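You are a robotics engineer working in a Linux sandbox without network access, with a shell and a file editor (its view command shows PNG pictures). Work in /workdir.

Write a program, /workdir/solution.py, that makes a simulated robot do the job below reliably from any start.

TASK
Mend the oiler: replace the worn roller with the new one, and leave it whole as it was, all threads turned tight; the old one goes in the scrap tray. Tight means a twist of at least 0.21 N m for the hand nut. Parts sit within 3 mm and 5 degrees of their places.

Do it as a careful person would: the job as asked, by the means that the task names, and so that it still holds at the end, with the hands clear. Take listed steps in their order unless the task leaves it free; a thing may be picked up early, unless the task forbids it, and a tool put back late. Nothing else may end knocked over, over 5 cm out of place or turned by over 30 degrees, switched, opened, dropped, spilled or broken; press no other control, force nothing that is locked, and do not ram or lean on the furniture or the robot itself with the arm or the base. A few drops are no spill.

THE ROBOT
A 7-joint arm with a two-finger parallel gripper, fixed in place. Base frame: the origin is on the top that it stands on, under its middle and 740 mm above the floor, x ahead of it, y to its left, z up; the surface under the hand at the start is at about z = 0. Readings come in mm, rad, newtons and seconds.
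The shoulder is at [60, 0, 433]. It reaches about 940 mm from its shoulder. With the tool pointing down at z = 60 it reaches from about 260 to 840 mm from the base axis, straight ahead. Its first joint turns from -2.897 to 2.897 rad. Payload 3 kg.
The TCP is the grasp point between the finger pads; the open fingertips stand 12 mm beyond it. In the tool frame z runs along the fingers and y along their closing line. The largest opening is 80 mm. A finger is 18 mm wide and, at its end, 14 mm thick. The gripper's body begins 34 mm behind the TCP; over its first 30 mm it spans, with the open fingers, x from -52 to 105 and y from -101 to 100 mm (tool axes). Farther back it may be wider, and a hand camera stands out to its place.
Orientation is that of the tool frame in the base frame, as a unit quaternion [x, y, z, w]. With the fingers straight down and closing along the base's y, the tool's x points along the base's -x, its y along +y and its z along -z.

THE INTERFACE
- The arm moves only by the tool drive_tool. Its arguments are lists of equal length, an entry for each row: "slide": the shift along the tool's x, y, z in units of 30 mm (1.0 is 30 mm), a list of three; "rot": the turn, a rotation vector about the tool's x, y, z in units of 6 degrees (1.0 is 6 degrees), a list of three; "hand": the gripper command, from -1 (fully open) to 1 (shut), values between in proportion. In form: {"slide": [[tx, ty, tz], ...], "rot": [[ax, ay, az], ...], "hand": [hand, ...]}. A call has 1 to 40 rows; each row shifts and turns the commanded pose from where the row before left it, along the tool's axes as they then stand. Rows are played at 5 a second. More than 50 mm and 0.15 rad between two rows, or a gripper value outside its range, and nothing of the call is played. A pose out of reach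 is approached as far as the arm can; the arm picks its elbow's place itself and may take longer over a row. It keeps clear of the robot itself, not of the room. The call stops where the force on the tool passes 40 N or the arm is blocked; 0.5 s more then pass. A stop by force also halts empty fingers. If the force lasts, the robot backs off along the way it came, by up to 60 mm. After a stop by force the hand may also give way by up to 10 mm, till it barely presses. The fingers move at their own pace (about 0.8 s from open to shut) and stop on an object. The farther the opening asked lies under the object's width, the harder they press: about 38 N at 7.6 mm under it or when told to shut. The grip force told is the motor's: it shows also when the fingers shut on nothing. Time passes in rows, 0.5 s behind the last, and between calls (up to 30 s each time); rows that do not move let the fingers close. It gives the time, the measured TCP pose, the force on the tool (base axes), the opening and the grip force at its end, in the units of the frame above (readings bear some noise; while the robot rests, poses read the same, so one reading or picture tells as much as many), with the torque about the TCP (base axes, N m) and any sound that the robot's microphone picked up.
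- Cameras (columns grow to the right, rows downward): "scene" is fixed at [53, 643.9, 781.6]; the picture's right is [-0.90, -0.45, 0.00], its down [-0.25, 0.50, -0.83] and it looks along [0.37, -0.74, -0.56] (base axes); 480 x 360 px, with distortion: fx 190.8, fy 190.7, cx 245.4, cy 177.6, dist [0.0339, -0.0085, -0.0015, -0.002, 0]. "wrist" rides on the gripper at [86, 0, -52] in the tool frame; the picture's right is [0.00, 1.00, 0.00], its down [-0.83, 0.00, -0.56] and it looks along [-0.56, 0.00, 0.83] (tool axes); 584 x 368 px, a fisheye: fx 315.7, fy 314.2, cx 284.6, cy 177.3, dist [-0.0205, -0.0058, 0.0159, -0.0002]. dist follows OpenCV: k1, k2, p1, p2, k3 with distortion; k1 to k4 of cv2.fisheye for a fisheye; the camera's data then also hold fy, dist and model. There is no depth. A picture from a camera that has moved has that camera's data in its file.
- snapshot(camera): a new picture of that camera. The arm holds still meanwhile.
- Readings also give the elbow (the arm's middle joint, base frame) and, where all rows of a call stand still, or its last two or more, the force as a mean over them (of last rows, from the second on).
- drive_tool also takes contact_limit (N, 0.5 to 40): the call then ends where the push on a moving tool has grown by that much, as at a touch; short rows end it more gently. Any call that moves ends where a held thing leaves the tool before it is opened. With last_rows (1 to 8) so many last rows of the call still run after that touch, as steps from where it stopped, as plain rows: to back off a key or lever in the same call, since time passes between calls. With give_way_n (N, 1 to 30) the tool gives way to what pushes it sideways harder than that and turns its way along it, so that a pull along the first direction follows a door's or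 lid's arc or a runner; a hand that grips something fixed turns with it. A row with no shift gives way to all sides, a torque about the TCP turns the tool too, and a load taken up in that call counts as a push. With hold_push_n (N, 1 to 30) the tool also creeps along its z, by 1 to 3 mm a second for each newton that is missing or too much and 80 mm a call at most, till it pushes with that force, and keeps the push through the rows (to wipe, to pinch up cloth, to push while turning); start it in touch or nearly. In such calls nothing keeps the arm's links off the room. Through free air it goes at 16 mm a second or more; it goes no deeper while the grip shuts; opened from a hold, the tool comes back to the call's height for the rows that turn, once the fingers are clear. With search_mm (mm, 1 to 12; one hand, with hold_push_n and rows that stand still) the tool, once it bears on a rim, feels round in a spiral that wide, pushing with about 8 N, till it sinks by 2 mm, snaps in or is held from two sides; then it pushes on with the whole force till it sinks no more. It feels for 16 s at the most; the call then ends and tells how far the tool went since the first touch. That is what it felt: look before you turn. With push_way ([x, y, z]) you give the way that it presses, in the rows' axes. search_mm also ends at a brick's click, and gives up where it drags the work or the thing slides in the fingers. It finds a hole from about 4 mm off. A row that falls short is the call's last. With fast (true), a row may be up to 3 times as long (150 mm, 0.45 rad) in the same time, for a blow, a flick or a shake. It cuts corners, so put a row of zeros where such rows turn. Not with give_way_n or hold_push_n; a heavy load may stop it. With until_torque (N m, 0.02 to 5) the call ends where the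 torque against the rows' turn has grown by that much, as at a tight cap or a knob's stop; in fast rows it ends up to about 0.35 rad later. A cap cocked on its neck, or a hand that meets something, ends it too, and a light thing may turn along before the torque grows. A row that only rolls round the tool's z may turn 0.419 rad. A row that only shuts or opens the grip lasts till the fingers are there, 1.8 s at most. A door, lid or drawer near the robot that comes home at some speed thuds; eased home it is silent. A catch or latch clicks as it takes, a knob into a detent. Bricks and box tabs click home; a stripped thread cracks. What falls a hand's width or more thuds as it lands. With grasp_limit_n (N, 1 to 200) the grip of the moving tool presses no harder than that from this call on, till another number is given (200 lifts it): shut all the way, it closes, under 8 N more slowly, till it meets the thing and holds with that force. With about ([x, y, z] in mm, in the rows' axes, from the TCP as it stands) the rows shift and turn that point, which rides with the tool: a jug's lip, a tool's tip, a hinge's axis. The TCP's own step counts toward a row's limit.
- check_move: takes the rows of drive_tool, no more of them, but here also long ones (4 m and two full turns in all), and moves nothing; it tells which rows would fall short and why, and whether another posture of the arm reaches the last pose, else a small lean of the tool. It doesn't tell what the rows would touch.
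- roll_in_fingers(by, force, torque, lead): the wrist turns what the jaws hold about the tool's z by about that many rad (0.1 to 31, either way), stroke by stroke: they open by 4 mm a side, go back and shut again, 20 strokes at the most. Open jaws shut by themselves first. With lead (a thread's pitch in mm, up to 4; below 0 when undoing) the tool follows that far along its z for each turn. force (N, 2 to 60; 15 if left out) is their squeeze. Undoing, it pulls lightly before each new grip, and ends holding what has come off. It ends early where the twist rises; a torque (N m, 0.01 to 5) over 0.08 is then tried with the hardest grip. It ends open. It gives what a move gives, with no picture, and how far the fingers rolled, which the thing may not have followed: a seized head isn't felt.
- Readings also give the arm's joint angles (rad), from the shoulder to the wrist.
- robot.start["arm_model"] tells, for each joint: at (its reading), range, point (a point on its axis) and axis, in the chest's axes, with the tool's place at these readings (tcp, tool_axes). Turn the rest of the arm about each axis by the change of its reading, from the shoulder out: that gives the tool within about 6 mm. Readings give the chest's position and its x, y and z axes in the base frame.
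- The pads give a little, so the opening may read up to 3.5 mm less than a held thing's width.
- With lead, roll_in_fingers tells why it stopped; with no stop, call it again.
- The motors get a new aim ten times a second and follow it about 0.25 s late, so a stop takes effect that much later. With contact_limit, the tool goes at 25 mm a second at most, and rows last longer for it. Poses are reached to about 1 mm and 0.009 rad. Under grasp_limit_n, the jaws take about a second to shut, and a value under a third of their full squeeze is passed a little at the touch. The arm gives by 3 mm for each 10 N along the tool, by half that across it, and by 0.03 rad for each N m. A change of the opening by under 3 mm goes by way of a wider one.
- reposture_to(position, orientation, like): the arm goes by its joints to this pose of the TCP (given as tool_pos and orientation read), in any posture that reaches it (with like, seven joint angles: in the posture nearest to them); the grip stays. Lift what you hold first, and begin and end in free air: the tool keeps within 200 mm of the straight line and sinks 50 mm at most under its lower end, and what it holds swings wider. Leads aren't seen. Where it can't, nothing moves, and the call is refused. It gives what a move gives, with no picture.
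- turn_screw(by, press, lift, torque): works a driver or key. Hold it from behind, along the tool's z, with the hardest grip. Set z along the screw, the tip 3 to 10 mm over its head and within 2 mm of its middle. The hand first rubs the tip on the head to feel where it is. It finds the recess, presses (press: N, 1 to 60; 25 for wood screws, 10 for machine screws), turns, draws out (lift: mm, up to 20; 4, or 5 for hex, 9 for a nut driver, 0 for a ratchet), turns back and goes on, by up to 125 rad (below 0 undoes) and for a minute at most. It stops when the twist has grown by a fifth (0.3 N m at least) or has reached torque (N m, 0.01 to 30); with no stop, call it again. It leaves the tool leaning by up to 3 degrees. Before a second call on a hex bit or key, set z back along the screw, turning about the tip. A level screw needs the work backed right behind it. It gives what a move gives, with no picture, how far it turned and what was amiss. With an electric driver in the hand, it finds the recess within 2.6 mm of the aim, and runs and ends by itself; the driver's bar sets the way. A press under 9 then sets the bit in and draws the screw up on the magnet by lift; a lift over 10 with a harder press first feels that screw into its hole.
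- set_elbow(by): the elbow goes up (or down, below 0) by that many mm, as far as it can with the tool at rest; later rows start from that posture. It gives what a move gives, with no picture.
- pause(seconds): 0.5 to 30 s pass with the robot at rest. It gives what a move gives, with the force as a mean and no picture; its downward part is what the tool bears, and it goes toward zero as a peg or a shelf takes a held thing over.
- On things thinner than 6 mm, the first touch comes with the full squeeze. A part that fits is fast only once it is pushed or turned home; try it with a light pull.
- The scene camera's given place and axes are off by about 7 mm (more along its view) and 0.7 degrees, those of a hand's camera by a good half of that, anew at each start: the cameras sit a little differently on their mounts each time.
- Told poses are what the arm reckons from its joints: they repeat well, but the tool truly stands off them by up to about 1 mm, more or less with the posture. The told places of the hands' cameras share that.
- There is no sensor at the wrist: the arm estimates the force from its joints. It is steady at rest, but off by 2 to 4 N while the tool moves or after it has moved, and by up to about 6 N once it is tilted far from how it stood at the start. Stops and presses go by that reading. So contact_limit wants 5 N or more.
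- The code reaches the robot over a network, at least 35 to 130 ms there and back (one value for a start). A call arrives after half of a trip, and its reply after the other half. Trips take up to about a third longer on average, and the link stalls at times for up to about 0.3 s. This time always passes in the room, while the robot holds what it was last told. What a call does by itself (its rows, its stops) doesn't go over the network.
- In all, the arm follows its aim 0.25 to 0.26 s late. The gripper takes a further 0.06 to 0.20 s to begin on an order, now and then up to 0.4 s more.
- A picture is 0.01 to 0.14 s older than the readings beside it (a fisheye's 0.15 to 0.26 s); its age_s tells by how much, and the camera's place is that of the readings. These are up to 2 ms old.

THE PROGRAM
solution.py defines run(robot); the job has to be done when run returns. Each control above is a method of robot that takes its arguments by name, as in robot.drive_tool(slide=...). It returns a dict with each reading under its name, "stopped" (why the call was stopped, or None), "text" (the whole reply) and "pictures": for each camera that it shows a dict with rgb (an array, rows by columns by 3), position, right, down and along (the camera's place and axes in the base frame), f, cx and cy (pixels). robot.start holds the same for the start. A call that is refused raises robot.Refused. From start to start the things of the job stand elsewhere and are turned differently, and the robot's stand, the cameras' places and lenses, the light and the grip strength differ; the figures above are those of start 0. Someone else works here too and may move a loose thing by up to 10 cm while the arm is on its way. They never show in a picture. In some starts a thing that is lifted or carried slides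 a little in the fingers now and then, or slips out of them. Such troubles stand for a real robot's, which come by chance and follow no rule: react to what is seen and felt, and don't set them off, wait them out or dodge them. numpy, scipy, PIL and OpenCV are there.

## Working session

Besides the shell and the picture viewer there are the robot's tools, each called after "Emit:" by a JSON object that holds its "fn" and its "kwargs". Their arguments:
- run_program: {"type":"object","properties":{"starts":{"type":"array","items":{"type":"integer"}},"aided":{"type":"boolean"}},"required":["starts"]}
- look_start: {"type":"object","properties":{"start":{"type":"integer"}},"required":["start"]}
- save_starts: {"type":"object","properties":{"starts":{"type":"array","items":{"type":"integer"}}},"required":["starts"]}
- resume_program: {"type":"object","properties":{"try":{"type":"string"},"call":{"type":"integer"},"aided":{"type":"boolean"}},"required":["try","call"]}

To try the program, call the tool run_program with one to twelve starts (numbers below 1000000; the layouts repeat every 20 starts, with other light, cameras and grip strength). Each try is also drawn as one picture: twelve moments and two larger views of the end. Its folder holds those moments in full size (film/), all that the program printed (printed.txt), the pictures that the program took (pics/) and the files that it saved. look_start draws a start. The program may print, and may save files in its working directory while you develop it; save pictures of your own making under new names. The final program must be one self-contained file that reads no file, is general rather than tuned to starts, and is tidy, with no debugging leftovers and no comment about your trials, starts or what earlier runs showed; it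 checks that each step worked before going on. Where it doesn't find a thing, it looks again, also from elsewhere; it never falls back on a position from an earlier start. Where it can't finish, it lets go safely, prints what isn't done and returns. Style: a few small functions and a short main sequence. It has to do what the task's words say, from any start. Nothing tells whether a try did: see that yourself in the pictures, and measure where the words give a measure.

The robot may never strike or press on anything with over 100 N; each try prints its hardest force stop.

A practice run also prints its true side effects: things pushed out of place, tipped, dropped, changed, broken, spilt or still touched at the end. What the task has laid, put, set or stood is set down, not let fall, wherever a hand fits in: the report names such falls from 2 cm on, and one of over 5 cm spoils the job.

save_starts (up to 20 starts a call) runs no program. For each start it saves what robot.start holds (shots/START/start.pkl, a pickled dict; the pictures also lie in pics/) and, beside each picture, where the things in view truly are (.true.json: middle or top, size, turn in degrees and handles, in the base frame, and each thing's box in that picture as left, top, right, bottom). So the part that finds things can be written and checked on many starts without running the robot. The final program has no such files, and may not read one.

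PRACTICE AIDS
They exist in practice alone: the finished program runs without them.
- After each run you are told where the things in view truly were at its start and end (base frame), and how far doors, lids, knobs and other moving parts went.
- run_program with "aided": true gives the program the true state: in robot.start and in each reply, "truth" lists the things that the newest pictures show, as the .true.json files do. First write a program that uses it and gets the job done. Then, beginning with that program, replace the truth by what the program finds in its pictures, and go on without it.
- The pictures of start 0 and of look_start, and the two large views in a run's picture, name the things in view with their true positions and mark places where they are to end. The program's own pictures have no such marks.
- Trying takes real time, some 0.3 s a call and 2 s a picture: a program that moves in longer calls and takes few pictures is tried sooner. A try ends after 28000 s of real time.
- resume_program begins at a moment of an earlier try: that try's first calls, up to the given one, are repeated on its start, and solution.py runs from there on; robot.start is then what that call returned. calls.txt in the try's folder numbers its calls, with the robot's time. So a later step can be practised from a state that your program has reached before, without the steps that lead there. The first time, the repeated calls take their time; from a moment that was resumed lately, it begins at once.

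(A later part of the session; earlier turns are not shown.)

```bash
cd /workdir && ls && cat mk.sh && cat src/a_base.py src/b_view.py
```

```text
dev
m2.py
mk.sh
pics
runs
shots
solution.py
src
start0
tab.py
#!/bin/sh
cd /workdir; cat src/*.py $1 > solution.py; python3 -m pyflakes solution.py 2>/dev/null; python3 -c "import ast;ast.parse(open('solution.py').read())"; wc -l solution.py
"""Mend the strip oiler: swap its worn roller for the new one and build it up again.

Lengths are in mm and angles in degrees, unless a name says otherwise. A pose is a 4 x 4 matrix.
"""
from collections import namedtuple
from functools import cached_property
from itertools import combinations, product

import cv2
import numpy as np
from numpy.linalg import inv, norm
from scipy.optimize import least_squares
from scipy.spatial.transform import Rotation


class Mishap(Exception):
    """A step did not work."""


# ---------------------------------------------------------------- geometry

def pose(x=0, y=0, z=0, yaw=0, pitch=0, roll=0):
    T = np.eye(4)
    T[:3, :3] = Rotation.from_euler("ZYX", [yaw, pitch, roll], degrees=True).as_matrix()
    T[:3, 3] = x, y, z
    return T


def nudge(step):
    """The pose (or poses) for a shift and a rotation vector, six numbers in all."""
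    T = np.tile(np.eye(4), step.shape[:-1] + (1, 1))
    T[..., :3, :3] = Rotation.from_rotvec(np.radians(step[..., 3:])).as_matrix()
    T[..., :3, 3] = step[..., :3]
    return T


def step_between(A, B):
    """The shift and rotation vector that lead from pose A to pose B, in the axes of A."""
    D = inv(A) @ B
    return np.r_[D[:3, 3], np.degrees(Rotation.from_matrix(D[:3, :3]).as_rotvec())]


def raised(T, height):
    return pose(z=height) @ T


def apply(T, points):
    return points @ T[..., :3, :3].swapaxes(-1, -2) + T[..., None, :3, 3]


def bearing(vector):
    return np.degrees(np.arctan2(vector[1], vector[0]))


def hand_pose(x=0, y=0, z=0, heading=0, lean=0, roll=0):
    """Fingers down, the camera behind them as seen along the heading; a lean lifts the camera."""
    return pose(x, y, z, heading) @ pose(roll=roll) @ pose(pitch=180 + lean)


# ---------------------------------------------------------------- shapes

AXES = np.eye(3)
Solid = namedtuple("Solid", "centre half axis")


def box(xs, ys, zs, axis=None):
    """A box; with an axis, the cylinder that fills it. One number stands for a centred width."""
    spans = np.array([(-s / 2, s / 2) if np.isscalar(s) else sorted(s) for s in (xs, ys, zs)])
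    return Solid(spans.mean(1), np.diff(spans)[:, 0] / 2, axis)


def shifted(shape, by):
    return [solid._replace(centre=solid.centre + by) for solid in shape]


def cloud(shape, spacing):
    """Points that fill a shape."""
    points = []
    for centre, half, axis in shape:
        ticks = [np.linspace(-1, 1, int(np.ceil(2 * h / spacing)) + 1) for h in half]
        unit = np.stack(np.meshgrid(*ticks), -1).reshape(-1, 3)
        if axis is not None:
            across = np.arange(3) != axis
            unit[:, across] /= np.maximum(1, norm(unit[:, across], axis=1, keepdims=True))
        points.append(centre + unit * half)
    return np.vstack(points)


def contour(solid, eye, spacing):
    """Points on a solid's edges and on its outline as seen from the eye, with their tangents."""
    centre, half, k = solid

    def line(middle, k):
        ticks = np.linspace(-1, 1, max(3, int(2 * half[k] / spacing)) + 2)[1:-1, None]
        return np.c_[middle + ticks * half[k] * AXES[k], np.tile(AXES[k], (len(ticks), 1))]

    def spoke(angle):
        return np.outer(np.cos(angle), AXES[k - 2]) + np.outer(np.sin(angle), AXES[k - 1])

    if k is None:
        return np.vstack([line(centre + half * (a * AXES[k - 1] + b * AXES[k - 2]), k)
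                          for k, a, b in product(range(3), (-1, 1), (-1, 1))])
    radius, to_eye = half[k - 1], (eye - centre)[[k - 2, k - 1]]
    angles = np.linspace(0, 2 * np.pi, max(16, int(7 * radius / spacing)), endpoint=False)
    pieces = [np.c_[centre + end * half * AXES[k] + radius * spoke(angles), spoke(angles + np.pi / 2)]
              for end in (-1, 1)]
    if norm(to_eye) > radius:
        sides = np.radians(bearing(to_eye)) + np.arccos(radius / norm(to_eye)) * np.array([-1, 1])
        pieces += [line(middle, k) for middle in centre + radius * spoke(sides)]
    return np.vstack(pieces)


def hidden(points, eye, solid):
    """Which points the solid hides from the eye."""
    centre, half, k = solid
    normals, depths = np.vstack([AXES, -AXES]), np.r_[half, half]
    if k is not None:
        angles = np.arange(32) * np.pi / 16
        facets = np.outer(np.cos(angles), AXES[k - 2]) + np.outer(np.sin(angles), AXES[k - 1])
        normals, depths = np.vstack([normals, facets]), np.r_[depths, np.full(32, half[k - 1])]
    rate = (eye - points) @ normals.T
    crossing = (depths - 0.25 - (points - centre) @ normals.T) / np.where(rate == 0, 1e-9, rate)
    return np.where(rate < 0, crossing, 0).max(1) < np.where(rate >= 0, crossing, 1).min(1)


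def outline(shape, in_camera, around=()):
    """The edge points of a shape that the camera sees past the solids around it, and their tangents."""
    eye = inv(in_camera)[:3, 3]
    edges = np.vstack([contour(solid, eye, max(1, norm(eye - solid.centre) / 70)) for solid in shape])
    for solid in [*shape, *around]:
        edges = edges[~hidden(edges[:, :3], eye, solid)]
    return edges[:, :3], edges[:, 3:]


SIDES = (-1, 1)
FRAME = ([box(236, 84, (0, 9.5))]
         + [box((70.5 * s, 90 * s), 51.2, (9.5, 102)) for s in SIDES]
         + [box((56 * s, 70.5 * s), (15 * t, 25.6 * t), (9.5, 102)) for s in SIDES for t in SIDES]
         + [box((76.6 * s, 83.4 * s), 6.8, (102, 126), 2) for s in SIDES])
ROLLER = [box(103.5, 39.8, 39.8, 0)] + [box((56.9 * s, 69.7 * s), 25.8, 42) for s in SIDES]
BAR = ([box(184, 44, (-35, -23)), box(29.5, 29.5, (-12, 11), 2), box(31.7, 31.7, (11, 13), 2)]
       + [box((76 * s, 84 * s), 8, (-23.02, -23), 2) for s in SIDES])
NUT = [box(27, 27, 9, 2), box(16, 16, (-10.5, -4.5), 2), box(8.4, 8.4, (4.48, 4.5), 2)]
TRAY = ([box(190, 120, (0, 4))] + [box(190, (57 * s, 60 * s), (4, 35)) for s in SIDES]
        + [box((92 * s, 95 * s), 120, (4, 35)) for s in SIDES])
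PALM = [box(44, 202, (-34, -50)), box(64, 206, (-50, -105)), box((-53, 0), 44, (-43, -80)),
        box((74, 110), 38, (-45, -80)), box((25, 90), 30, (-65, -95))]
WRIST = [box(130, 130, (-105, -330), 2)]


def fingers(gap):
    return [box(width, (s * (gap / 2 + inner), s * (gap / 2 + outer)), span) for s in SIDES
            for width, inner, outer, span in ((21, -1, 16, (-10, 13)), (24, 4, 29, (-45, -8)))]


# ---------------------------------------------------------------- seeing

class View:
    """One picture of the hand camera. Colours are judged against that of the bench."""

    def __init__(self, picture, gap, tool):
        self.lens, self.gap, self.tool = picture, gap, tool
        self.told = pose(*picture["position"])
        axes = np.array([picture[name] for name in ("right", "down", "along")]).T
        self.told[:3, :3] = Rotation.from_matrix(axes).as_matrix()
        self.smooth = cv2.GaussianBlur(picture["rgb"].astype(np.float32), (0, 0), 0.9)
        self.tone = np.log(self.smooth + 45)
        self.mount(np.eye(4))

    def mount(self, correction):
        """Take the camera to sit off its told place by this much."""
        self.camera = self.told @ correction
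        self.blind = self.silhouette(fingers(self.gap), self.tool, 3)

    def pixels(self, points):
        """Where points, given in the camera's axes, lie in the picture."""
        lens = self.lens
        off_axis = np.hypot(points[..., 0], points[..., 1]) + 1e-9
        angle = np.minimum(np.arctan2(off_axis, points[..., 2]), 1.4)
        scale = angle * np.polyval([*lens["dist"][::-1], 1], angle ** 2) / off_axis
        return points[..., :2] * scale[..., None] * [lens["f"], lens["fy"]] + [lens["cx"], lens["cy"]]

    def on_level(self, pixels, height):
        """Where the rays through these pixels meet a level plane."""
        lens = self.lens
        matrix = np.array([[lens["f"], 0, lens["cx"]], [0, lens["fy"], lens["cy"]], [0, 0, 1]])
        flat = cv2.fisheye.undistortPoints(pixels.reshape(-1, 1, 2).astype(float), matrix, np.array(lens["dist"]))
        rays = np.c_[flat[:, 0], np.ones(len(flat))] @ self.camera[:3, :3].T
        drop = (height - self.camera[2, 3]) / np.minimum(rays[:, 2:], -1e-3)
        return self.camera[:2, 3] + rays[:, :2] * drop

    def lookup(self, image, pixels, *layer):
        """The image's values at these pixels, and which of the pixels are in plain sight."""
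        exact = np.rint(pixels).astype(int)
        inside = np.clip(exact, 2, np.array(image.shape[1::-1]) - 3)
        index = inside[..., 1], inside[..., 0]
        return image[index + layer], (exact == inside).all(-1) & ~self.blind[index]

    def silhouette(self, shape, place, margin):
        mask = np.zeros(self.tone.shape[:2], np.uint8)
        for solid in shape:
            pixels = self.pixels(apply(inv(self.camera) @ place, cloud([solid], solid.half.max() / 2)))
            cv2.fillConvexPoly(mask, cv2.convexHull(np.rint(pixels).astype(np.int32)), 1)
        return cv2.dilate(mask, np.ones((2 * margin + 1,) * 2, np.uint8)) > 0

    @cached_property
    def colours(self):
        red, green, blue = np.log(cv2.GaussianBlur(self.smooth, (0, 0), 0.8) + 4).transpose(2, 0, 1)
        warm, yellow = red - green, green - blue
        woody = (warm > 0.11) & (warm < 0.4) & (yellow > 0.22) & (yellow < 0.6)
        warm, yellow, light = (tone - np.median(np.r_[tone[woody], usual])
                               for tone, usual in ((warm, 0.2), (yellow, 0.35), (green, 4.8)))
        bleached = (warm < -0.07) & (warm > -0.36) & (yellow > -0.6)
        return {"wood": (warm > -0.07) & (warm < 0.13) & (yellow > -0.12) & (yellow < 0.2) & (light > -0.9),
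                "red": (warm > 0.25) & (yellow < 0.2), "blue": yellow < -0.65,
                "cream": bleached & (light > -0.25), "metal": (bleached & (light > -0.8)) | (yellow > 0.25),
                "brown": (light < -0.6) & (warm > -0.15) & (warm < 0.2) & (yellow > -0.3) & (yellow < 0.2)}

    def patches(self, colour, height):
        """Each patch of a colour, taken to lie at this height: its pose, length, width and share of bench around."""
        mask = cv2.morphologyEx(np.uint8(self.colours[colour] & ~self.blind), cv2.MORPH_OPEN, np.ones((3, 3)))
        for rim in cv2.findContours(mask, cv2.RETR_EXTERNAL, cv2.CHAIN_APPROX_NONE)[0]:
            if len(rim) > 14:
                rim = rim[:, 0]
                (x, y), sides, yaw = cv2.minAreaRect(np.float32(self.on_level(rim, height)))
                outward = rim - rim.mean(0)
                wood, seen = self.lookup(self.colours["wood"], rim + 8 * outward / norm(outward, axis=1)[:, None])
                yield (pose(x, y, height, yaw + 90 * (sides[1] > sides[0])), max(sides), min(sides),
                       (wood & seen).sum() / (seen.sum() + 1))

    def project_edges(self, in_camera, points, tangents):
        pixels = self.pixels(apply(in_camera, points))
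        normals = (self.pixels(apply(in_camera, points + 0.1 * tangents)) - pixels)[..., ::-1] * [1, -1]
        return pixels, normals / (norm(normals, axis=-1, keepdims=True) + 1e-9)

    @cached_property
    def edge_distance(self):
        """For each pixel and each of eight directions, how far off the nearest such edge is."""
        tone = cv2.GaussianBlur(self.tone - 0.6 * self.tone.mean(2, keepdims=True), (0, 0), 0.9)
        dx, dy = (cv2.Sobel(tone, cv2.CV_32F, *order) / 8 for order in ((1, 0), (0, 1)))
        angle = np.arctan2(2 * (dx * dy).sum(2), (dx * dx - dy * dy).sum(2)) / 2
        strength = 1e4 * np.sqrt((dx * dx + dy * dy).sum(2))
        edges = cv2.Canny(*((strength * f(angle)).astype(np.int16) for f in (np.cos, np.sin)),
                          110, 180, L2gradient=True) > 0
        return np.dstack([cv2.distanceTransform(
            np.uint8(~(edges & (np.cos(2 * (angle - k * np.pi / 8)) > 0.75))), cv2.DIST_L2, 3) for k in range(8)])

    def support(self, in_camera, points, tangents, tolerance):
        """The share of an outline that lies on edges of the picture, for one pose or many."""
        pixels, normals = self.project_edges(in_camera, points, tangents)
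        direction = np.rint(np.arctan2(normals[..., 1], normals[..., 0]) * 8 / np.pi).astype(int) % 8
        distance, seen = self.lookup(self.edge_distance, pixels, direction)
        hits = np.exp(-0.5 * (distance / tolerance) ** 2) * seen
        return hits.sum(-1) / (seen.sum(-1) + 0.1 * (~seen).sum(-1) + 1)

    def match_edges(self, in_camera, shape, around, reach):
        """For the shape's edge points: the picture's nearest edge, its normal, and a weight."""
        points, tangents = outline(shape, in_camera, around)
        pixels, normals = self.project_edges(in_camera, points, tangents)
        seen = self.lookup(self.blind, pixels)[1]
        points, pixels, normals = points[seen], pixels[seen], normals[seen]
        if not seen.any():
            return points, pixels, normals, np.zeros(0)
        offsets = np.arange(-reach - 1.5, reach + 1.6, 0.5)
        scan = pixels[:, None] + offsets[:, None] * normals[:, None]
        beside = normals[:, None, ::-1] * [1, -1]
        tone = sum(cv2.remap(self.tone, np.float32(scan + k * beside), None, cv2.INTER_LINEAR,
                             borderMode=cv2.BORDER_REPLICATE) for k in (-1.5, 0, 1.5)) / 3
        change = tone[:, 2:] - tone[:, :-2]
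        change = norm(change - 0.6 * change.mean(2, keepdims=True), axis=2)
        before, here, after, offsets = change[:, :-2], change[:, 1:-1], change[:, 2:], offsets[2:-2]
        peaks = here * (here >= before) * (here >= after)
        best = (np.minimum(peaks, 0.12) * np.exp(-(offsets / reach) ** 2)).argmax(1)
        index = np.arange(len(points)), best
        finer = (before - after)[index] / np.minimum((before - 2 * here + after)[index], -1e-9)
        found = pixels + (offsets[best] + 0.25 * np.clip(finer, -1, 1))[:, None] * normals
        return points, found, normals, np.clip((peaks[index] - 0.014) / 0.04, 0, 1)


def align(views, shape, in_camera, spread, reaches, around=()):
    """The numbers, each likely within its spread, for which in_camera(view, numbers) fits the edges."""
    numbers = np.zeros(len(spread))
    for reach in reaches:
        matches = [view.match_edges(in_camera(view, numbers * spread), shape, around, reach) for view in views]

        def misfit(numbers):
            gaps = np.concatenate([
                weights * ((view.pixels(apply(in_camera(view, numbers * spread), points)) - found) * normals).sum(1)
                for view, (points, found, normals, weights) in zip(views, matches)])
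            return np.r_[np.sign(gaps) * np.sqrt(np.log1p((4 * gaps / reach) ** 2)) * reach / 6, numbers]

        numbers = least_squares(misfit, numbers, max_nfev=12).x
    return numbers * spread


def locate(view, shape, guess, spread, around=()):
    """The pose near the guess that best fits the picture, and the share of its outline that is found."""
    spread, random = np.array(spread, float), np.random.default_rng(0)
    start = inv(view.camera) @ guess
    points, tangents = outline(shape, start, around)
    sparse = slice(None, None, len(points) // 250 + 1)
    blur = 150 * spread[:3].max() / norm(start[:3, 3])
    best = np.zeros((1, 6))
    for scale in (1, 0.5, 0.25, 0.12, 0.06):
        trials = np.r_[best, random.choice(best, 900) + scale * random.normal(size=(900, 6))]
        scores = view.support(start @ nudge(trials * spread), points[sparse], tangents[sparse], max(1.5, blur * scale))
        best = trials[np.argsort(0.004 * (trials ** 2).sum(1) - scores)[:25]]
    start = start @ nudge(best[0] * spread)
    found = start @ nudge(align([view], shape, lambda _, step: start @ nudge(step), spread, (5, 3, 2, 2), around))
    return view.camera @ found, view.support(found, *outline(shape, found, around), 2)
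```

```bash
cd /workdir && cat src/c_arm.py src/d_site.py
```

```text
# ---------------------------------------------------------------- moving

SHOULDER = np.array([60, 0, 0])
SHOULDER_HEIGHT, WRIST_BEHIND, WRIST_ASIDE, STRETCH = 433, 207, 88, 708


def stretch(T):
    """How far from the shoulder the wrist has to be for a hand pose."""
    way = inv(T)[:3] @ np.r_[SHOULDER[:2], SHOULDER_HEIGHT, 1]
    return np.hypot(way[2] + WRIST_BEHIND, norm(way[:2]) - WRIST_ASIDE)


def within_reach(T):
    """The pose, drawn in towards the robot if it lies too far out."""
    inward = pose(*pose(yaw=bearing(SHOULDER - T[:3, 3]))[:2, 0])
    for _ in range(300):
        if stretch(T) <= STRETCH:
            break
        T = inward @ T
    return T


def polar(T):
    """Radius, azimuth, height and wrist twist of a hand pose, and what is left of its turn."""
    x, y, z = T[:3, 3] - SHOULDER
    azimuth, heading = bearing((x, y)), bearing(T[:3, 1]) - 90
    twist = (azimuth - heading + 225) % 360 - 225
    return np.array([np.hypot(x, y), azimuth, z, twist]), pose(yaw=-heading) @ pose(*-T[:3, 3]) @ T


def path(A, B, step, turn=8):
    """Poses from A to B that go round the robot and keep the wrist within its range."""
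    (a, tilt_a), (b, tilt_b) = polar(A), polar(B)
    change, tilt = b - a, step_between(tilt_a, tilt_b)
    length = norm([change[0], np.radians(change[1]) * max(a[0], b[0]), change[2]])
    count = int(np.ceil(max(1, length / step, (abs(change[1] - change[3]) + norm(tilt)) / turn)))
    poses = []
    for share in np.linspace(0, 1, count + 1)[1:]:
        radius, azimuth, z, twist = a + share * change
        poses.append(pose(*SHOULDER, azimuth) @ pose(radius, 0, z, -twist) @ tilt_a @ nudge(share * tilt))
    return [within_reach(T) for T in poses]


class Arm:
    """The arm and gripper: aim is the commanded pose, tool the measured one."""

    def __init__(self, robot):
        self.robot, self.opening = robot, 80
        self.note(robot.start)
        self.aim = self.tool

    def note(self, reply):
        self.reply, self.gap = reply, reply["finger_gap"]
        self.tool = pose(*reply["tool_pos"])
        self.tool[:3, :3] = Rotation.from_quat(reply["orientation"]).as_matrix()

    def rows(self, poses):
        steps = np.array([step_between(A, B) for A, B in zip([self.aim] + poses, poses)]).round(5)
        return {"slide": (steps[:, :3] / 30).tolist(), "rot": (steps[:, 3:] / 6).tolist(),
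                "hand": [1 - self.opening / 40] * len(poses)}

    def play(self, poses, **options):
        """Go through the poses; tell whether the arm got to the last one."""
        for first in range(0, len(poses), 40):
            part = poses[first:first + 40]
            self.note(self.robot.drive_tool(**self.rows(part), **options))
            if self.reply["stopped"] or "out of reach" in self.reply["text"]:
                self.aim = self.tool
                return False
            self.aim = part[-1]
        return True

    def go(self, *goals, step=45):
        poses = []
        for goal in goals:
            poses += path(poses[-1] if poses else self.aim, within_reach(goal), step) + [within_reach(goal)]
        if not self.play(poses[:-1]):
            raise Mishap("the arm was stopped on its way")

    def settle(self, goal):
        """Go the last bit slowly, and make up for what the arm still falls short by."""
        self.go(goal, step=5)
        for _ in range(3):
            error = goal[:3, 3] - self.tool[:3, 3]
            if norm(error[:2]) > 0.3:
                self.go(pose(*0.7 * np.clip(error[:2], -2, 2)) @ self.aim)

    def feel(self, rise, limit, step=5):
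        """Go straight up or down, minding contact; tell whether the way was free."""
        return self.play(path(self.aim, raised(self.aim, rise), step), contact_limit=limit)

    def grip(self, opening):
        self.opening = opening
        self.play([self.aim])

    def spin(self, angle, lead=0):
        """Roll about the fingers, clockwise from above, advancing by a thread's lead."""
        count = int(np.ceil(abs(angle) / 23))
        poses = [self.aim @ pose(z=lead * share * angle / 360, yaw=share * angle)
                 for share in np.linspace(0, 1, count + 1)[1:]]
        if not self.play(poses):
            raise Mishap("the wrist was stopped in a turn")

    def can_reach(self, goal):
        if not -205 < polar(goal)[0][3] < 115 or stretch(goal) > STRETCH - 3:
            return False
        above = within_reach(raised(goal, max(0, 200 - goal[2, 3])))
        poses = path(self.aim, above, 100, 25) + path(above, goal, 100)
        return "would fall short" not in self.robot.check_move(**self.rows(poses))


# ---------------------------------------------------------------- the work place

# patch, level: the size of the coloured patch that gives a thing away, and its height over the origin.
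# rest: the origin's height on the bench. play: how the thing may shift and turn between the fingers.
# entry: how high over its seat it first meets the posts or studs.
Kind = namedtuple("Kind", "shape colour patch level rest turns width grips play seat entry")
LEAN = 26
SPARE_GRIPS = [hand_pose(x, 0, 6 + abs(roll) / 5, 0, lean, roll)
               for roll in (0, 18, -18) for lean in (LEAN, 10, -10) for x in (0, -30, 30)]
FELT = Kind(ROLLER, "cream", (104, 40), 0, 21, (0, 180), 39.7, [hand_pose(-34, 0, 6.5, 0, LEAN)] + SPARE_GRIPS,
            (4, 0.5, 2, 3, 3, 0.5), pose(z=37), 86)
HAND_NUT = Kind(NUT, "red", (30, 27), 2, 10.5, (0, 45, -45, 90, -90, 135, -135, 180), 27.1, [hand_pose(z=3.5)],
                (2, 0.5, 1, 0.5, 2, 0.01), pose(80, 0, 124.5), 13)
KINDS = {
    "first nut": HAND_NUT._replace(seat=pose(-80, 0, 124.5)),
    "second nut": HAND_NUT,
    "oil bar": Kind(BAR, "metal", (184, 47), -26, 35, (0, 180), 29.8,
                    [hand_pose(0, 0, 1, 0, LEAN), hand_pose(z=2)], (2, 0.5, 2, 0.5, 3, 3), pose(z=137), 25),
    "pressure roller": FELT._replace(colour="blue", grips=[hand_pose(-20, 0, 6.5, 0, LEAN)] + SPARE_GRIPS,
                                     seat=pose(z=79), entry=44),
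    "worn roller": FELT._replace(colour="brown"),
    "new roller": FELT,
    "scrap tray": Kind(TRAY, "red", (190, 120), 30, 0, (0, 180), *[None] * 5),
}
CELL, CELLS = 5, 260
LEVELS = (280, 230, 180, 140, 110, 85, 65, 50, 38, 26, 14, 0)


def facing(T, turns, heading=None):
    """Of a symmetric thing's poses, the one nearest to a heading; by default, one that suits the wrist."""
    heading = bearing(T[:3, 3] - SHOULDER) + 30 if heading is None else heading
    return max((T @ pose(yaw=turn) for turn in turns), key=lambda T: T[:, 0] @ pose(yaw=heading)[:, 0])


class Site:
    """What is known of the oiler, the loose things and the room around them."""

    def __init__(self, robot):
        self.arm = Arm(robot)
        self.correction = np.eye(4)
        self.oiler, self.relief = None, None
        self.seated = ["worn roller", "pressure roller", "oil bar", "first nut", "second nut"]
        self.loose = {}
        self.held, self.in_hand = None, None

    def seat(self, name):
        return self.oiler @ KINDS[name].seat

    def assembly(self, without=None):
        return sum((shifted(KINDS[name].shape, KINDS[name].seat[:3, 3]) for name in self.seated if name != without),
                   FRAME)

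    def things(self):
        return [(self.assembly(), self.oiler)] + [(KINDS[name].shape, T) for name, T in self.loose.items()]

    # ---- pictures

    def look(self):
        """Take a picture; if a thing is held, measure how it lies in the hand and blank it out."""
        picture = self.arm.robot.snapshot(camera="wrist")["pictures"]["wrist"]
        view = View(picture, self.arm.gap, self.arm.tool)
        view.mount(self.correction)
        self.camera_in_tool = inv(view.tool) @ view.camera
        if self.held:
            self.gauge(view)
        return view

    def gauge(self, view):
        kind = KINDS[self.held]
        if self.arm.gap < kind.width - 8:
            raise Mishap("it slipped out of the fingers")
        for widen in (1, 3):
            place, support = locate(view, kind.shape, view.tool @ self.in_hand, widen * np.array(kind.play))
            if support > 0.5:
                self.in_hand = inv(view.tool) @ place
                view.blind |= view.silhouette(kind.shape, place, 4)
                return
        raise Mishap("it cannot be made out between the fingers")

    def viewpoint(self, point, heading, lean, distance):
        """The hand pose from which the camera looks straight at a point."""
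        camera = hand_pose(heading=heading, lean=lean) @ self.camera_in_tool
        return hand_pose(*(point - camera[:3, 3] - distance * camera[:3, 2]), heading, lean)

    def look_at(self, point, distance, turn=0):
        heading = bearing(point - SHOULDER) + turn
        for lean, further in product((LEAN, 10, -5), (0, 100, 200)):
            goal = self.viewpoint(point, heading, lean, distance + further)
            if self.headroom(goal, self.hand_points()) > 15 and self.arm.can_reach(goal):
                self.travel(goal)
                break
        return self.look()

    def spot_oiler(self, view):
        """Two red nuts, as far apart as the studs, with the oiler's outline under them."""
        nuts = [T[:3, 3] for T, length, width, _ in view.patches("red", 127) if 17 < width and length < 42]
        fits = [locate(view, self.assembly(), pose(*(a + b)[:2] / 2, yaw=bearing(a - b)), (5, 5, 5, 0.5, 0.5, 2))
                for a, b in combinations(nuts, 2) if abs(norm(a - b) - 160) < 14]
        T, support = max(fits, key=lambda fit: fit[1], default=(None, 0))
        return facing(pose(*T[:2, 3], yaw=bearing(T[:, 0])), (0, 180)) if support > 0.45 else None

    def spot(self, name, view):
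        """Where the picture shows a loose thing, or None; of several, the nearest to its last place."""
        kind = KINDS[name]
        last = self.loose.get(name, self.oiler)[:2, 3]
        others = [T[:2, 3] for other, T in self.loose.items() if other != name and KINDS[other].shape is kind.shape]
        guesses = [raised(T, -kind.level) for T, *size, bench in view.patches(kind.colour, kind.rest + kind.level)
                   if np.allclose(size, kind.patch, rtol=0.2, atol=5) and bench > 0.3
                   and all(norm(T[:2, 3] - other) > 15 for other in others)]
        for guess in sorted(guesses, key=lambda T: norm(T[:2, 3] - last)):
            T, support = locate(view, kind.shape, guess, (4, 4, 0.5, 0.2, 0.2, 0.01 if kind.shape is NUT else 2))
            if support > 0.5:
                return facing(T, kind.turns, bearing(self.loose[name][:, 0]) if name in self.loose else None)
        return None

    def search(self, name):
        """Look for a loose thing where it last was, then in widening rounds."""
        last = self.loose.get(name, self.oiler)[:3, 3] * [1, 1, 0]
        ring = [last + 170 * pose(yaw=yaw)[:3, 0] for yaw in range(0, 360, 90)]
        for point, distance, turn in [(last, 260, 0), (last, 400, -80)] + [(point, 380, 0) for point in ring]:
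            place = self.spot(name, self.look_at(point, distance, turn))
            if place is not None:
                self.loose[name] = place
                return
        raise Mishap(f"the {name} was not found")

    # ---- room

    def cell(self, points):
        index = np.rint((points[..., :2] - self.corner) / CELL).astype(int).clip(0, CELLS - 1)
        return index[..., 0], index[..., 1]

    def carve(self, views):
        """Map how high unknown things may stand: wherever the bench shows through, there is air."""
        self.corner = self.oiler[:2, 3] - CELL * CELLS / 2
        ground = self.corner + CELL * np.indices((CELLS, CELLS)).transpose(1, 2, 0)
        self.relief = np.full((CELLS, CELLS), LEVELS[0], np.float32)
        for view in views:
            clear = np.any([view.colours["wood"]] + [view.silhouette(*thing, 5) for thing in self.things()], 0)
            clear = cv2.medianBlur(np.uint8(clear), 3) > 0
            for level in LEVELS:
                points = np.dstack([ground, np.full((CELLS, CELLS), level)])
                free, seen = view.lookup(clear, view.pixels(apply(inv(view.camera), points)))
                self.relief[free & seen] = np.minimum(self.relief[free & seen], level)

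    def heights(self, margin, without=None):
        """The height of everything on the bench, widened by a margin."""
        heights = self.relief.copy()
        for shape, place in self.things():
            if place is not without:
                points = apply(place, cloud(shape, 4))
                np.maximum.at(heights, self.cell(points), points[:, 2])
        size = 2 * round(margin / CELL) + 1
        heights = cv2.dilate(heights, cv2.getStructuringElement(cv2.MORPH_ELLIPSE, (size, size)))
        return np.where(heights > 0, heights + 3, -10)

    def hand_points(self, gap=None):
        points = [cloud(PALM + fingers(gap or self.arm.opening), 12), cloud(WRIST, 30)]
        return np.vstack(points + ([apply(self.in_hand, cloud(KINDS[self.held].shape, 12))] if self.held else []))

    def headroom(self, tools, points, margin=10, without=None):
        """How far the points, riding on each hand pose, stay above what is under them."""
        points = apply(np.array(tools), points)
        return (points[..., 2] - self.heights(margin, without)[self.cell(points)]).min(-1)

    def travel(self, goal):
        """Go up, across at a height that clears everything, and down to the goal."""
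        start = self.arm.aim
        level = max(start[2, 3], goal[2, 3])
        start, above = (within_reach(raised(T, level - T[2, 3])) for T in (start, goal))
        lift = max(0, 12 - self.headroom([start] + path(start, above, 20), self.hand_points(), 15).min())
        self.arm.go(raised(start, lift), raised(above, lift), goal)


# ---------------------------------------------------------------- the survey

def find_oiler(site):
    """Turn the camera about; failing that, try again from above the bench that was seen."""
    arm = site.arm
    spot = arm.tool[:3, 3]
    for _ in range(3):
        bench = [spot[:2]]
        for turn in (None, 0, 70, -70, -110, 150):
            if turn is not None:
                arm.go(hand_pose(*spot[:2], 430, bearing(spot - SHOULDER) + turn, 10))
            view = site.look()
            site.oiler = site.spot_oiler(view)
            if site.oiler is not None:
                return
            bench += list(view.on_level(np.argwhere(view.colours["wood"])[::100, ::-1], 0))
        middle = np.median(bench, 0) - SHOULDER[:2]
        spot = SHOULDER + np.r_[middle * np.clip(norm(middle), 400, 550) / norm(middle), 0]
    raise Mishap("the oiler was not found")


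def calibrate(site, views):
    """Fit the oiler's place and the camera's true seat on the hand to several pictures."""
    shape, spread = site.assembly(), np.array([3, 3, 6, 0.6, 0.6, 0.6, 10, 10, 0.7, 0.05, 0.05, 3])
    for view in views:
        view.mount(site.correction)
    numbers = align(views, shape, lambda view, x: inv(view.camera @ nudge(x[:6])) @ site.oiler @ nudge(x[6:]),
                    spread, (14, 10, 6, 4, 3, 2, 2))
    site.correction, site.oiler = site.correction @ nudge(numbers[:6]), site.oiler @ nudge(numbers[6:])
    for view in views:
        view.mount(site.correction)
    places = [inv(view.camera) @ site.oiler for view in views]
    if np.median([view.support(T, *outline(shape, T), 2) for view, T in zip(views, places)]) < 0.5:
        raise Mishap("the oiler's outline does not fit the pictures")


def survey(site):
    """Find the oiler, the new roller and the tray, and map the free room."""
    find_oiler(site)
    top, radial = raised(site.oiler, 110)[:3, 3], bearing(site.oiler[:3, 3] - SHOULDER)
    site.arm.go(raised(site.arm.aim, 20))
    views = []
    for turn, lean, distance in ((-85, 25, 360), (0, 25, 360), (85, 25, 360), (170, 25, 360),
                                 (160, 5, 230), (70, 34, 190), (-10, 0, 220), (-80, 10, 210)):
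        goal = site.viewpoint(top, radial + turn, lean, distance)
        if site.arm.can_reach(goal):
            site.arm.go(goal)
            views.append(site.look())
    calibrate(site, views)
    for name, view in product(("new roller", "scrap tray"), views):
        if name not in site.loose and (place := site.spot(name, view)) is not None:
            site.loose[name] = place
    site.carve(views)
    for name in {"new roller", "scrap tray"} - set(site.loose):
        site.search(name)
```

```bash
cd /workdir && cat src/e_job.py dev/debug.py
```

```text
# ---------------------------------------------------------------- where things can go

def seat_for(site, name, in_hand):
    """A part's seat, turned so that the arm reaches it; None if the hand would not fit in."""
    kind = KINDS[name]
    frame = apply(in_hand @ inv(kind.seat), cloud(FRAME[1:], 3))
    if any((abs(frame - centre) < half).all(1).any() for centre, half, _ in PALM + fingers(kind.width + 20)):
        return None
    seats = (site.seat(name) @ pose(yaw=turn) for turn in kind.turns)
    return next((seat for seat in seats if site.arm.can_reach(seat @ inv(in_hand))), None)


def place_in_tray(site, name, in_hand):
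    """A place in the scrap tray that the arm reaches, as near its middle as may be; or None."""
    places = (site.loose["scrap tray"] @ pose(x, 0, 4 + KINDS[name].rest, turn)
              for x in (0, 12, -12) for turn in (0, 180))
    return next((place for place in places if site.arm.can_reach(place @ inv(in_hand))), None)


def place_on_bench(site, name, in_hand):
    """The handiest free place on the bench, with room to take the thing up again."""
    kind = KINDS[name]
    body, hand = cloud(kind.shape, 12), cloud(PALM + fingers(80), 25)
    grips = [inv(in_hand), kind.grips[0], pose(yaw=180) @ kind.grips[0]]
    points = np.vstack([body + [0, 0, 2]] + [apply(grip, hand) for grip in grips])
    places = np.array([pose(*site.oiler[:2, 3]) @ pose(0, 0, kind.rest, bearing(site.oiler[:, 0])) @ pose(x, y)
                       for x, y in product(range(-400, 401, 20), repeat=2)])
    spots = places[:, :2, 3]
    radius = norm(spots - SHOULDER[:2], axis=1)
    cost = norm(spots - site.oiler[:2, 3], axis=1) + 4 * np.maximum(0, abs(radius - 470) - 110)
    for other, place in site.loose.items():
        cost += 2 * np.maximum(0, (230 if other == "new roller" else 110) - norm(spots - place[:2, 3], axis=1))
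    cost += 600 * (site.heights(75)[site.cell(spots)] > 0)
    free = site.headroom(places, points, 20) > 0
    return next((place for place in places[free][np.argsort(cost[free])[:40]]
                 if site.arm.can_reach(place @ inv(in_hand))), None)


# ---------------------------------------------------------------- taking and putting down

def choose_grip(site, name, destination):
    """A hand pose for taking a thing; if there is one, such that it can go on to its destination."""
    kind, seated = KINDS[name], name in site.seated
    place = site.seat(name) if seated else site.loose[name]
    hand, second_best = site.hand_points(kind.width + 24), None
    for grip, turn in product(kind.grips[:1] if seated else kind.grips, kind.turns):
        goal = place @ pose(yaw=turn) @ grip
        if (seated or site.headroom(goal, hand, 5, without=place) > 0) and site.arm.can_reach(goal):
            if seated or destination(site, name, inv(grip)) is not None:
                return place @ pose(yaw=turn), grip
            second_best = second_best or (place @ pose(yaw=turn), grip)
    if second_best is None:
        raise Mishap("there is no room for the hand")
    return second_best


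def confirm(site, name, place):
    """Check in a fresh picture that a loose thing still lies there; return its refined pose."""
    shape = KINDS[name].shape
    found, support = locate(site.look(), shape, place, (3, 3, 0.5, 0.2, 0.2, 0.01 if shape is NUT else 1.5))
    if support < 0.55 or norm(step_between(place, found)) > 7:
        raise Mishap(f"the {name} is not where it was")
    return pose(*found[:2, 3], place[2, 3], bearing(found[:, 0]))


def grasp(site, name, in_hand):
    site.arm.grip(0)
    if abs(site.arm.gap - KINDS[name].width) > 4:
        raise Mishap("the fingers did not close on it")
    site.held, site.in_hand = name, in_hand


def lift(site, height):
    if not site.arm.feel(height, 20):
        raise Mishap("it did not come free")
    site.loose.pop(site.held, None)
    site.seated = [name for name in site.seated if name != site.held]
    site.look()


def take(site, name, destination):
    arm, kind = site.arm, KINDS[name]
    place, grip = choose_grip(site, name, destination)
    hover = kind.entry + 15 if name in site.seated else 70
    site.travel(raised(place @ grip, hover))
    arm.grip(kind.width + 24)
    if name in site.loose:
        place = confirm(site, name, place)
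        arm.go(raised(place @ grip, hover))
    if not arm.feel(12 - hover, 10):
        raise Mishap("the hand met something on its way down")
    arm.settle(raised(place @ grip, 12))
    if not arm.feel(-12, 10):
        raise Mishap("the hand met something on its way down")
    grasp(site, name, inv(arm.tool) @ place)
    lift(site, kind.entry + 6 if name in site.seated else 45)


def release(site, height):
    site.arm.grip(KINDS[site.held].width + 18)
    site.held = None
    if not site.arm.feel(height, 15):
        raise Mishap("the hand did not come clear")


def set_down(site, place):
    """Lower the held thing from just above a place until it rests there, and let go."""
    arm, name = site.arm, site.held
    arm.go(raised(place @ inv(site.in_hand), 40), step=15)
    arm.feel(-41, 8)
    if (arm.tool @ site.in_hand)[2, 3] > place[2, 3] + 6:
        raise Mishap("something lies in the way")
    site.loose[name] = place
    release(site, 30)


def park(site):
    place = place_on_bench(site, site.held, site.in_hand)
    if place is None:
        raise Mishap("there is no free place on the bench")
    site.travel(raised(place @ inv(site.in_hand), 45))
    site.look()
    set_down(site, place)


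def fetch(site, name, destination):
    """Get a thing into the hand in a way that suits its destination, and return that place."""
    for _ in range(4):
        if not site.held:
            take(site, name, destination)
        place = destination(site, name, site.in_hand)
        if place is not None:
            return place
        park(site)
    raise Mishap("no grip was found that suits")


# ---------------------------------------------------------------- fitting parts

TRIAL_SHIFTS = [(0, 0), (0.9, 0), (-0.9, 0), (0, 0.9), (0, -0.9), (1.8, 0), (-1.8, 0)]


def line_up(site, seat, height):
    """Bring the held part over its seat, judging both from the same picture."""
    site.arm.go(raised(seat @ inv(site.in_hand), height), step=10)
    view = site.look()
    oiler, support = locate(view, site.assembly(), site.oiler, (0.7, 0.7, 0.4, 0.05, 0.05, 0.15))
    if support > 0.5 and norm(step_between(site.oiler, oiler)) < 2.5:
        seat = oiler @ inv(site.oiler) @ seat
    return seat


def enter(site, seat, depth):
    """Start the held part into its slots or over its studs; return the hand pose that seats it."""
    arm, name = site.arm, site.held
    height = KINDS[name].entry + 5
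    site.travel(raised(seat @ inv(site.in_hand), height + 15))
    for shift in TRIAL_SHIFTS:
        goal = line_up(site, seat, height) @ pose(*shift) @ inv(site.in_hand)
        if seat_for(site, name, site.in_hand) is None:
            raise Mishap("it lies too far askew in the fingers")
        arm.settle(raised(goal, height))
        before = site.in_hand
        free = arm.feel(-5 - depth, 10, step=2)
        site.look()
        if free and norm(step_between(before, site.in_hand)) < 2:
            return goal
        arm.feel(goal[2, 3] + height + 3 - arm.aim[2, 3], 25)
    raise Mishap("it would not go in")


def is_seated(site, name):
    """Look at a part from above and measure it against its seat."""
    kind, seat = KINDS[name], site.seat(name)
    view = site.look_at(seat[:3, 3], 210, 70)
    around = shifted(site.assembly(without=name), -kind.seat[:3, 3])
    found, support = locate(view, kind.shape, seat, (1.5, 1.5, 3, 1, 1, 0.01 if kind.shape is NUT else 1), around)
    error = step_between(seat, found)
    return support > 0.5 and norm(error[:3]) < 3 and norm(error[3:]) < 4


def fit(site, name):
    """Put a roller or the bar in its seat."""
    if name not in site.seated:
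        goal = enter(site, fetch(site, name, seat_for), 8)
        site.arm.feel(goal[2, 3] - 1 - site.arm.aim[2, 3], 10)
        if site.arm.tool[2, 3] > goal[2, 3] + 3:
            raise Mishap("it stuck on the way down")
        site.seated.append(name)
        release(site, KINDS[name].entry + 10)
    if not is_seated(site, name):
        take(site, name, seat_for)
        raise Mishap("it did not sit right")


# ---------------------------------------------------------------- the nuts

PITCH, THREAD, STROKE, TIGHT = 1.25, 7.5, 252, 0.38


def straddle(site, name, height, twist):
    """Put the open fingers round a nut that stands this high over its seat."""
    arm, kind = site.arm, KINDS[name]
    centre = raised(site.seat(name), height)[:3, 3]
    goal = pose(*centre, bearing(centre - SHOULDER) - twist) @ kind.grips[0]
    site.travel(raised(goal, 25))
    arm.grip(kind.width + 12)
    arm.settle(raised(goal, 22))
    if not arm.feel(-22, 10):
        raise Mishap("the hand met something on its way down")


def stroke(site, name, angle, squeeze, back):
    """Turn a nut as far as the wrist goes; then, if asked, let go and turn the wrist back."""
    arm, width = site.arm, KINDS[name].width
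    arm.grip(width - squeeze)
    if abs(arm.gap - width) > 4:
        raise Mishap("the fingers did not close on it")
    arm.spin(angle, PITCH)
    if back:
        arm.grip(width + 12)
        arm.spin(-angle)


def unscrew(site, name):
    arm = site.arm
    straddle(site, name, 0, 75)
    for _ in range(8):
        stroke(site, name, -STROKE, 20, True)
    for _ in range(8):
        stroke(site, name, -STROKE, 20, False)
        start = arm.aim
        if arm.feel(12, 8, step=2):
            grasp(site, name, inv(KINDS[name].grips[0]))
            return lift(site, 10)
        arm.go(start)
        arm.grip(KINDS[name].width + 12)
        arm.spin(STROKE)
    raise Mishap("it did not come off its stud")


def tighten(site):
    """Turn the nut until the wrist feels the twist, twice over."""
    arm, stops = site.arm, 0
    for _ in range(5):
        arm.note(arm.robot.roll_in_fingers(by=9, force=25, lead=PITCH, torque=TIGHT))
        arm.aim, arm.opening = arm.tool, arm.gap
        stops += "rose to the torque" in (arm.reply["stopped"] or "")
        if stops == 2:
            return
    raise Mishap("it did not come tight")


def screw_on(site, name):
    if name not in site.seated:
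        enter(site, fetch(site, name, seat_for), KINDS[name].entry - THREAD + 1)
        site.seated.append(name)
        release(site, 20)
    straddle(site, name, THREAD, -177)
    for _ in range(8):
        stroke(site, name, STROKE, 4, True)
    site.arm.spin(STROKE / 2)
    tighten(site)
    site.arm.feel(30, 15)
    if not is_seated(site, name):
        raise Mishap("it did not run down its stud")


# ---------------------------------------------------------------- the job

def lay_aside(site, name):
    if name in site.seated:
        unscrew(site, name) if KINDS[name].shape is NUT else take(site, name, place_on_bench)
    if site.held:
        park(site)


def scrap(site, name):
    place = fetch(site, name, place_in_tray)
    site.travel(raised(place @ inv(site.in_hand), 70))
    tray = site.loose["scrap tray"]
    site.loose["scrap tray"] = confirm(site, "scrap tray", tray)
    set_down(site, site.loose["scrap tray"] @ inv(tray) @ place)


def recover(site, name):
    """Get clear, and find out afresh where things are."""
    arm = site.arm
    if site.held and arm.gap < KINDS[name].width - 8:
        site.held = None
        if name not in site.seated:
            site.loose[name] = pose(*arm.tool[:2, 3], KINDS[name].rest, bearing((arm.tool @ site.in_hand)[:, 0]))
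    if not site.held:
        arm.grip(arm.gap + 15 if arm.gap < 50 else arm.gap)
    arm.feel(max(10, 175 - arm.tool[2, 3]), 25)
    if name in site.loose and not site.held:
        site.search(name)
    if name == "worn roller":
        site.search("scrap tray")


def persist(site, step, name):
    for _ in range(5):
        try:
            return step(site, name)
        except Mishap as trouble:
            print(f"The {name}: {trouble}.")
            recover(site, name)
    raise Mishap(f"the {name} could not be dealt with")


JOB = [(lay_aside, "first nut"), (lay_aside, "second nut"), (lay_aside, "oil bar"), (lay_aside, "pressure roller"),
       (scrap, "worn roller"), (fit, "new roller"), (fit, "pressure roller"), (fit, "oil bar"),
       (screw_on, "second nut"), (screw_on, "first nut")]


def run(robot):
    site, to_do = Site(robot), list(JOB)
    try:
        survey(site)
        while to_do:
            persist(site, *to_do[0])
            to_do.pop(0)
        print("The oiler is mended.")
    except Mishap as trouble:
        print(f"Stopped: {trouble}. Not done:", ", ".join(f"{step.__name__} {name}" for step, name in to_do))


# ======== practice wrapper
import pickle as _pk, time as _tm, builtins as _bi, traceback as _tb
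np.set_printoptions(suppress=True,precision=2,linewidth=250)
_S={'n':0,'t0':_tm.time(),'truth':None,'calls':0,'log':open('log.txt','w')}
def _l(*a): _bi.print(*a,file=_S['log']); _S['log'].flush()
def print(*a): _bi.print(*a); _l('PRINT',*a)
class _Spy:
    def __init__(s,r): s._r=r; s.start=r.start; s.Refused=r.Refused; s.last=r.start
    def __getattr__(s,k):
        f=getattr(s._r,k)
        def g(**kw):
            r=f(**kw); _S['calls']+=1
            if k=='snapshot':
                _S['truth']=r.get('truth'); p=dict(r['pictures'][kw['camera']]); p['truth']=r.get('truth'); p['gap']=s.last['finger_gap']
                p['T']=pose(*s.last['tool_pos']); p['T'][:3,:3]=Rotation.from_quat(s.last['orientation']).as_matrix()
                st=_S.get('site')
                if st: p['state']={a:getattr(st,a,None) for a in('correction','oiler','seated','loose','held','in_hand')}
                p['rgb']=cv2.imencode('.webp',p['rgb'],[cv2.IMWRITE_WEBP_QUALITY,101])[1]
                _pk.dump(p,open(f"v{_S['n']:03d}.pkl",'wb')); _l(f"       PIC {_S['n']}"); _S['n']+=1
            elif k=='check_move':
                if 'would fall short' in r['text']: _l('       check:',r['text'][:110])
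            else:
                s.last=r; o={a:b for a,b in kw.items() if a not in('slide','rot','hand')}
                _l(f"{r['clock']:6.1f} #{_S['calls']} {k[:5]} n{len(kw.get('hand',[]))}",*o.values(),r['tool_pos'],'F',r['wrist_force'],'Tz',r['torque'][2],'gap',r['finger_gap'],r['finger_force'],(r['stopped'] or '')[:90],'OUT'+str(r['joint angles']) if 'out of reach' in r['text'] else '',[l[:150] for l in r['text'].split('\n') if 'sound' in l or 'heard' in l or 'rolled' in l] or '')
            return r
        return g
def _p(T): return None if T is None else np.r_[T[:3,3],Rotation.from_matrix(T[:3,:3]).as_euler('ZYX',degrees=True)]
def _truth(name):
    name={'first nut':'hand nut','second nut':'hand nut'}.get(name,name)
    return [(t.get('centre'),t.get('yaw'),t.get('tilt')) for t in _S['truth'] or [] if t['name']==name]
_locate=locate
def locate(view,shape,guess,spread,*a):
    T,q=_locate(view,shape,guess,spread,*a); nm={id(ROLLER):'ROLLER',id(BAR):'BAR',id(NUT):'NUT',id(TRAY):'TRAY'}.get(id(shape),'oiler')
    _S.setdefault('fits',[]).append((_S['n']-1,nm,guess,T,q,spread)); _pk.dump(_S['fits'],open('fits.pkl','wb'))
    _l('       locate',nm,_p(T),'moved',step_between(guess,T),'q',round(q,2)); return T,q
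_init=Site.__init__
def _i(s,r): _init(s,r); _S['site']=s
Site.__init__=_i
_gauge=Site.gauge
def _g(site,view):
    _gauge(site,view); _l('       INHAND',site.held,step_between(inv(KINDS[site.held].grips[0]),site.in_hand),'oil',_p(inv(site.oiler)@site.arm.tool@site.in_hand),'truth',_truth(site.held) or '')
Site.gauge=_g
def _wrap(fn):
    f=globals().get(fn)
    if f is None: return
    def g(site,*a,**k):
        _l('==',fn,[x for x in a if isinstance(x,str)],f"real {_tm.time()-_S['t0']:.0f}")
        try: r=f(site,*a,**k)
        except Mishap as e: _l('!! MISHAP in',fn,':',e); raise
        if fn=='calibrate': _l('   FIX',step_between(np.eye(4),site.correction),'OILER',_p(site.oiler))
        if fn=='survey': _l('   LOOSE',{n:_p(T) for n,T in site.loose.items()}); _pk.dump((site.relief,site.corner,site.heights(5)),open('relief.pkl','wb'))
        if fn=='is_seated': _l('   SEATED',r)
        return r
    g.__name__=fn; globals()[fn]=g
for _f in 'find_oiler calibrate survey take park enter line_up unscrew is_seated tighten straddle recover persist'.split(): _wrap(_f)
_run=run
def run(robot):
    try: _run(_Spy(robot))
    except Exception: _l(_tb.format_exc()); raise
    _bi.print('END real',round(_tm.time()-_S['t0']),'cpu',round(_tm.process_time()))
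```

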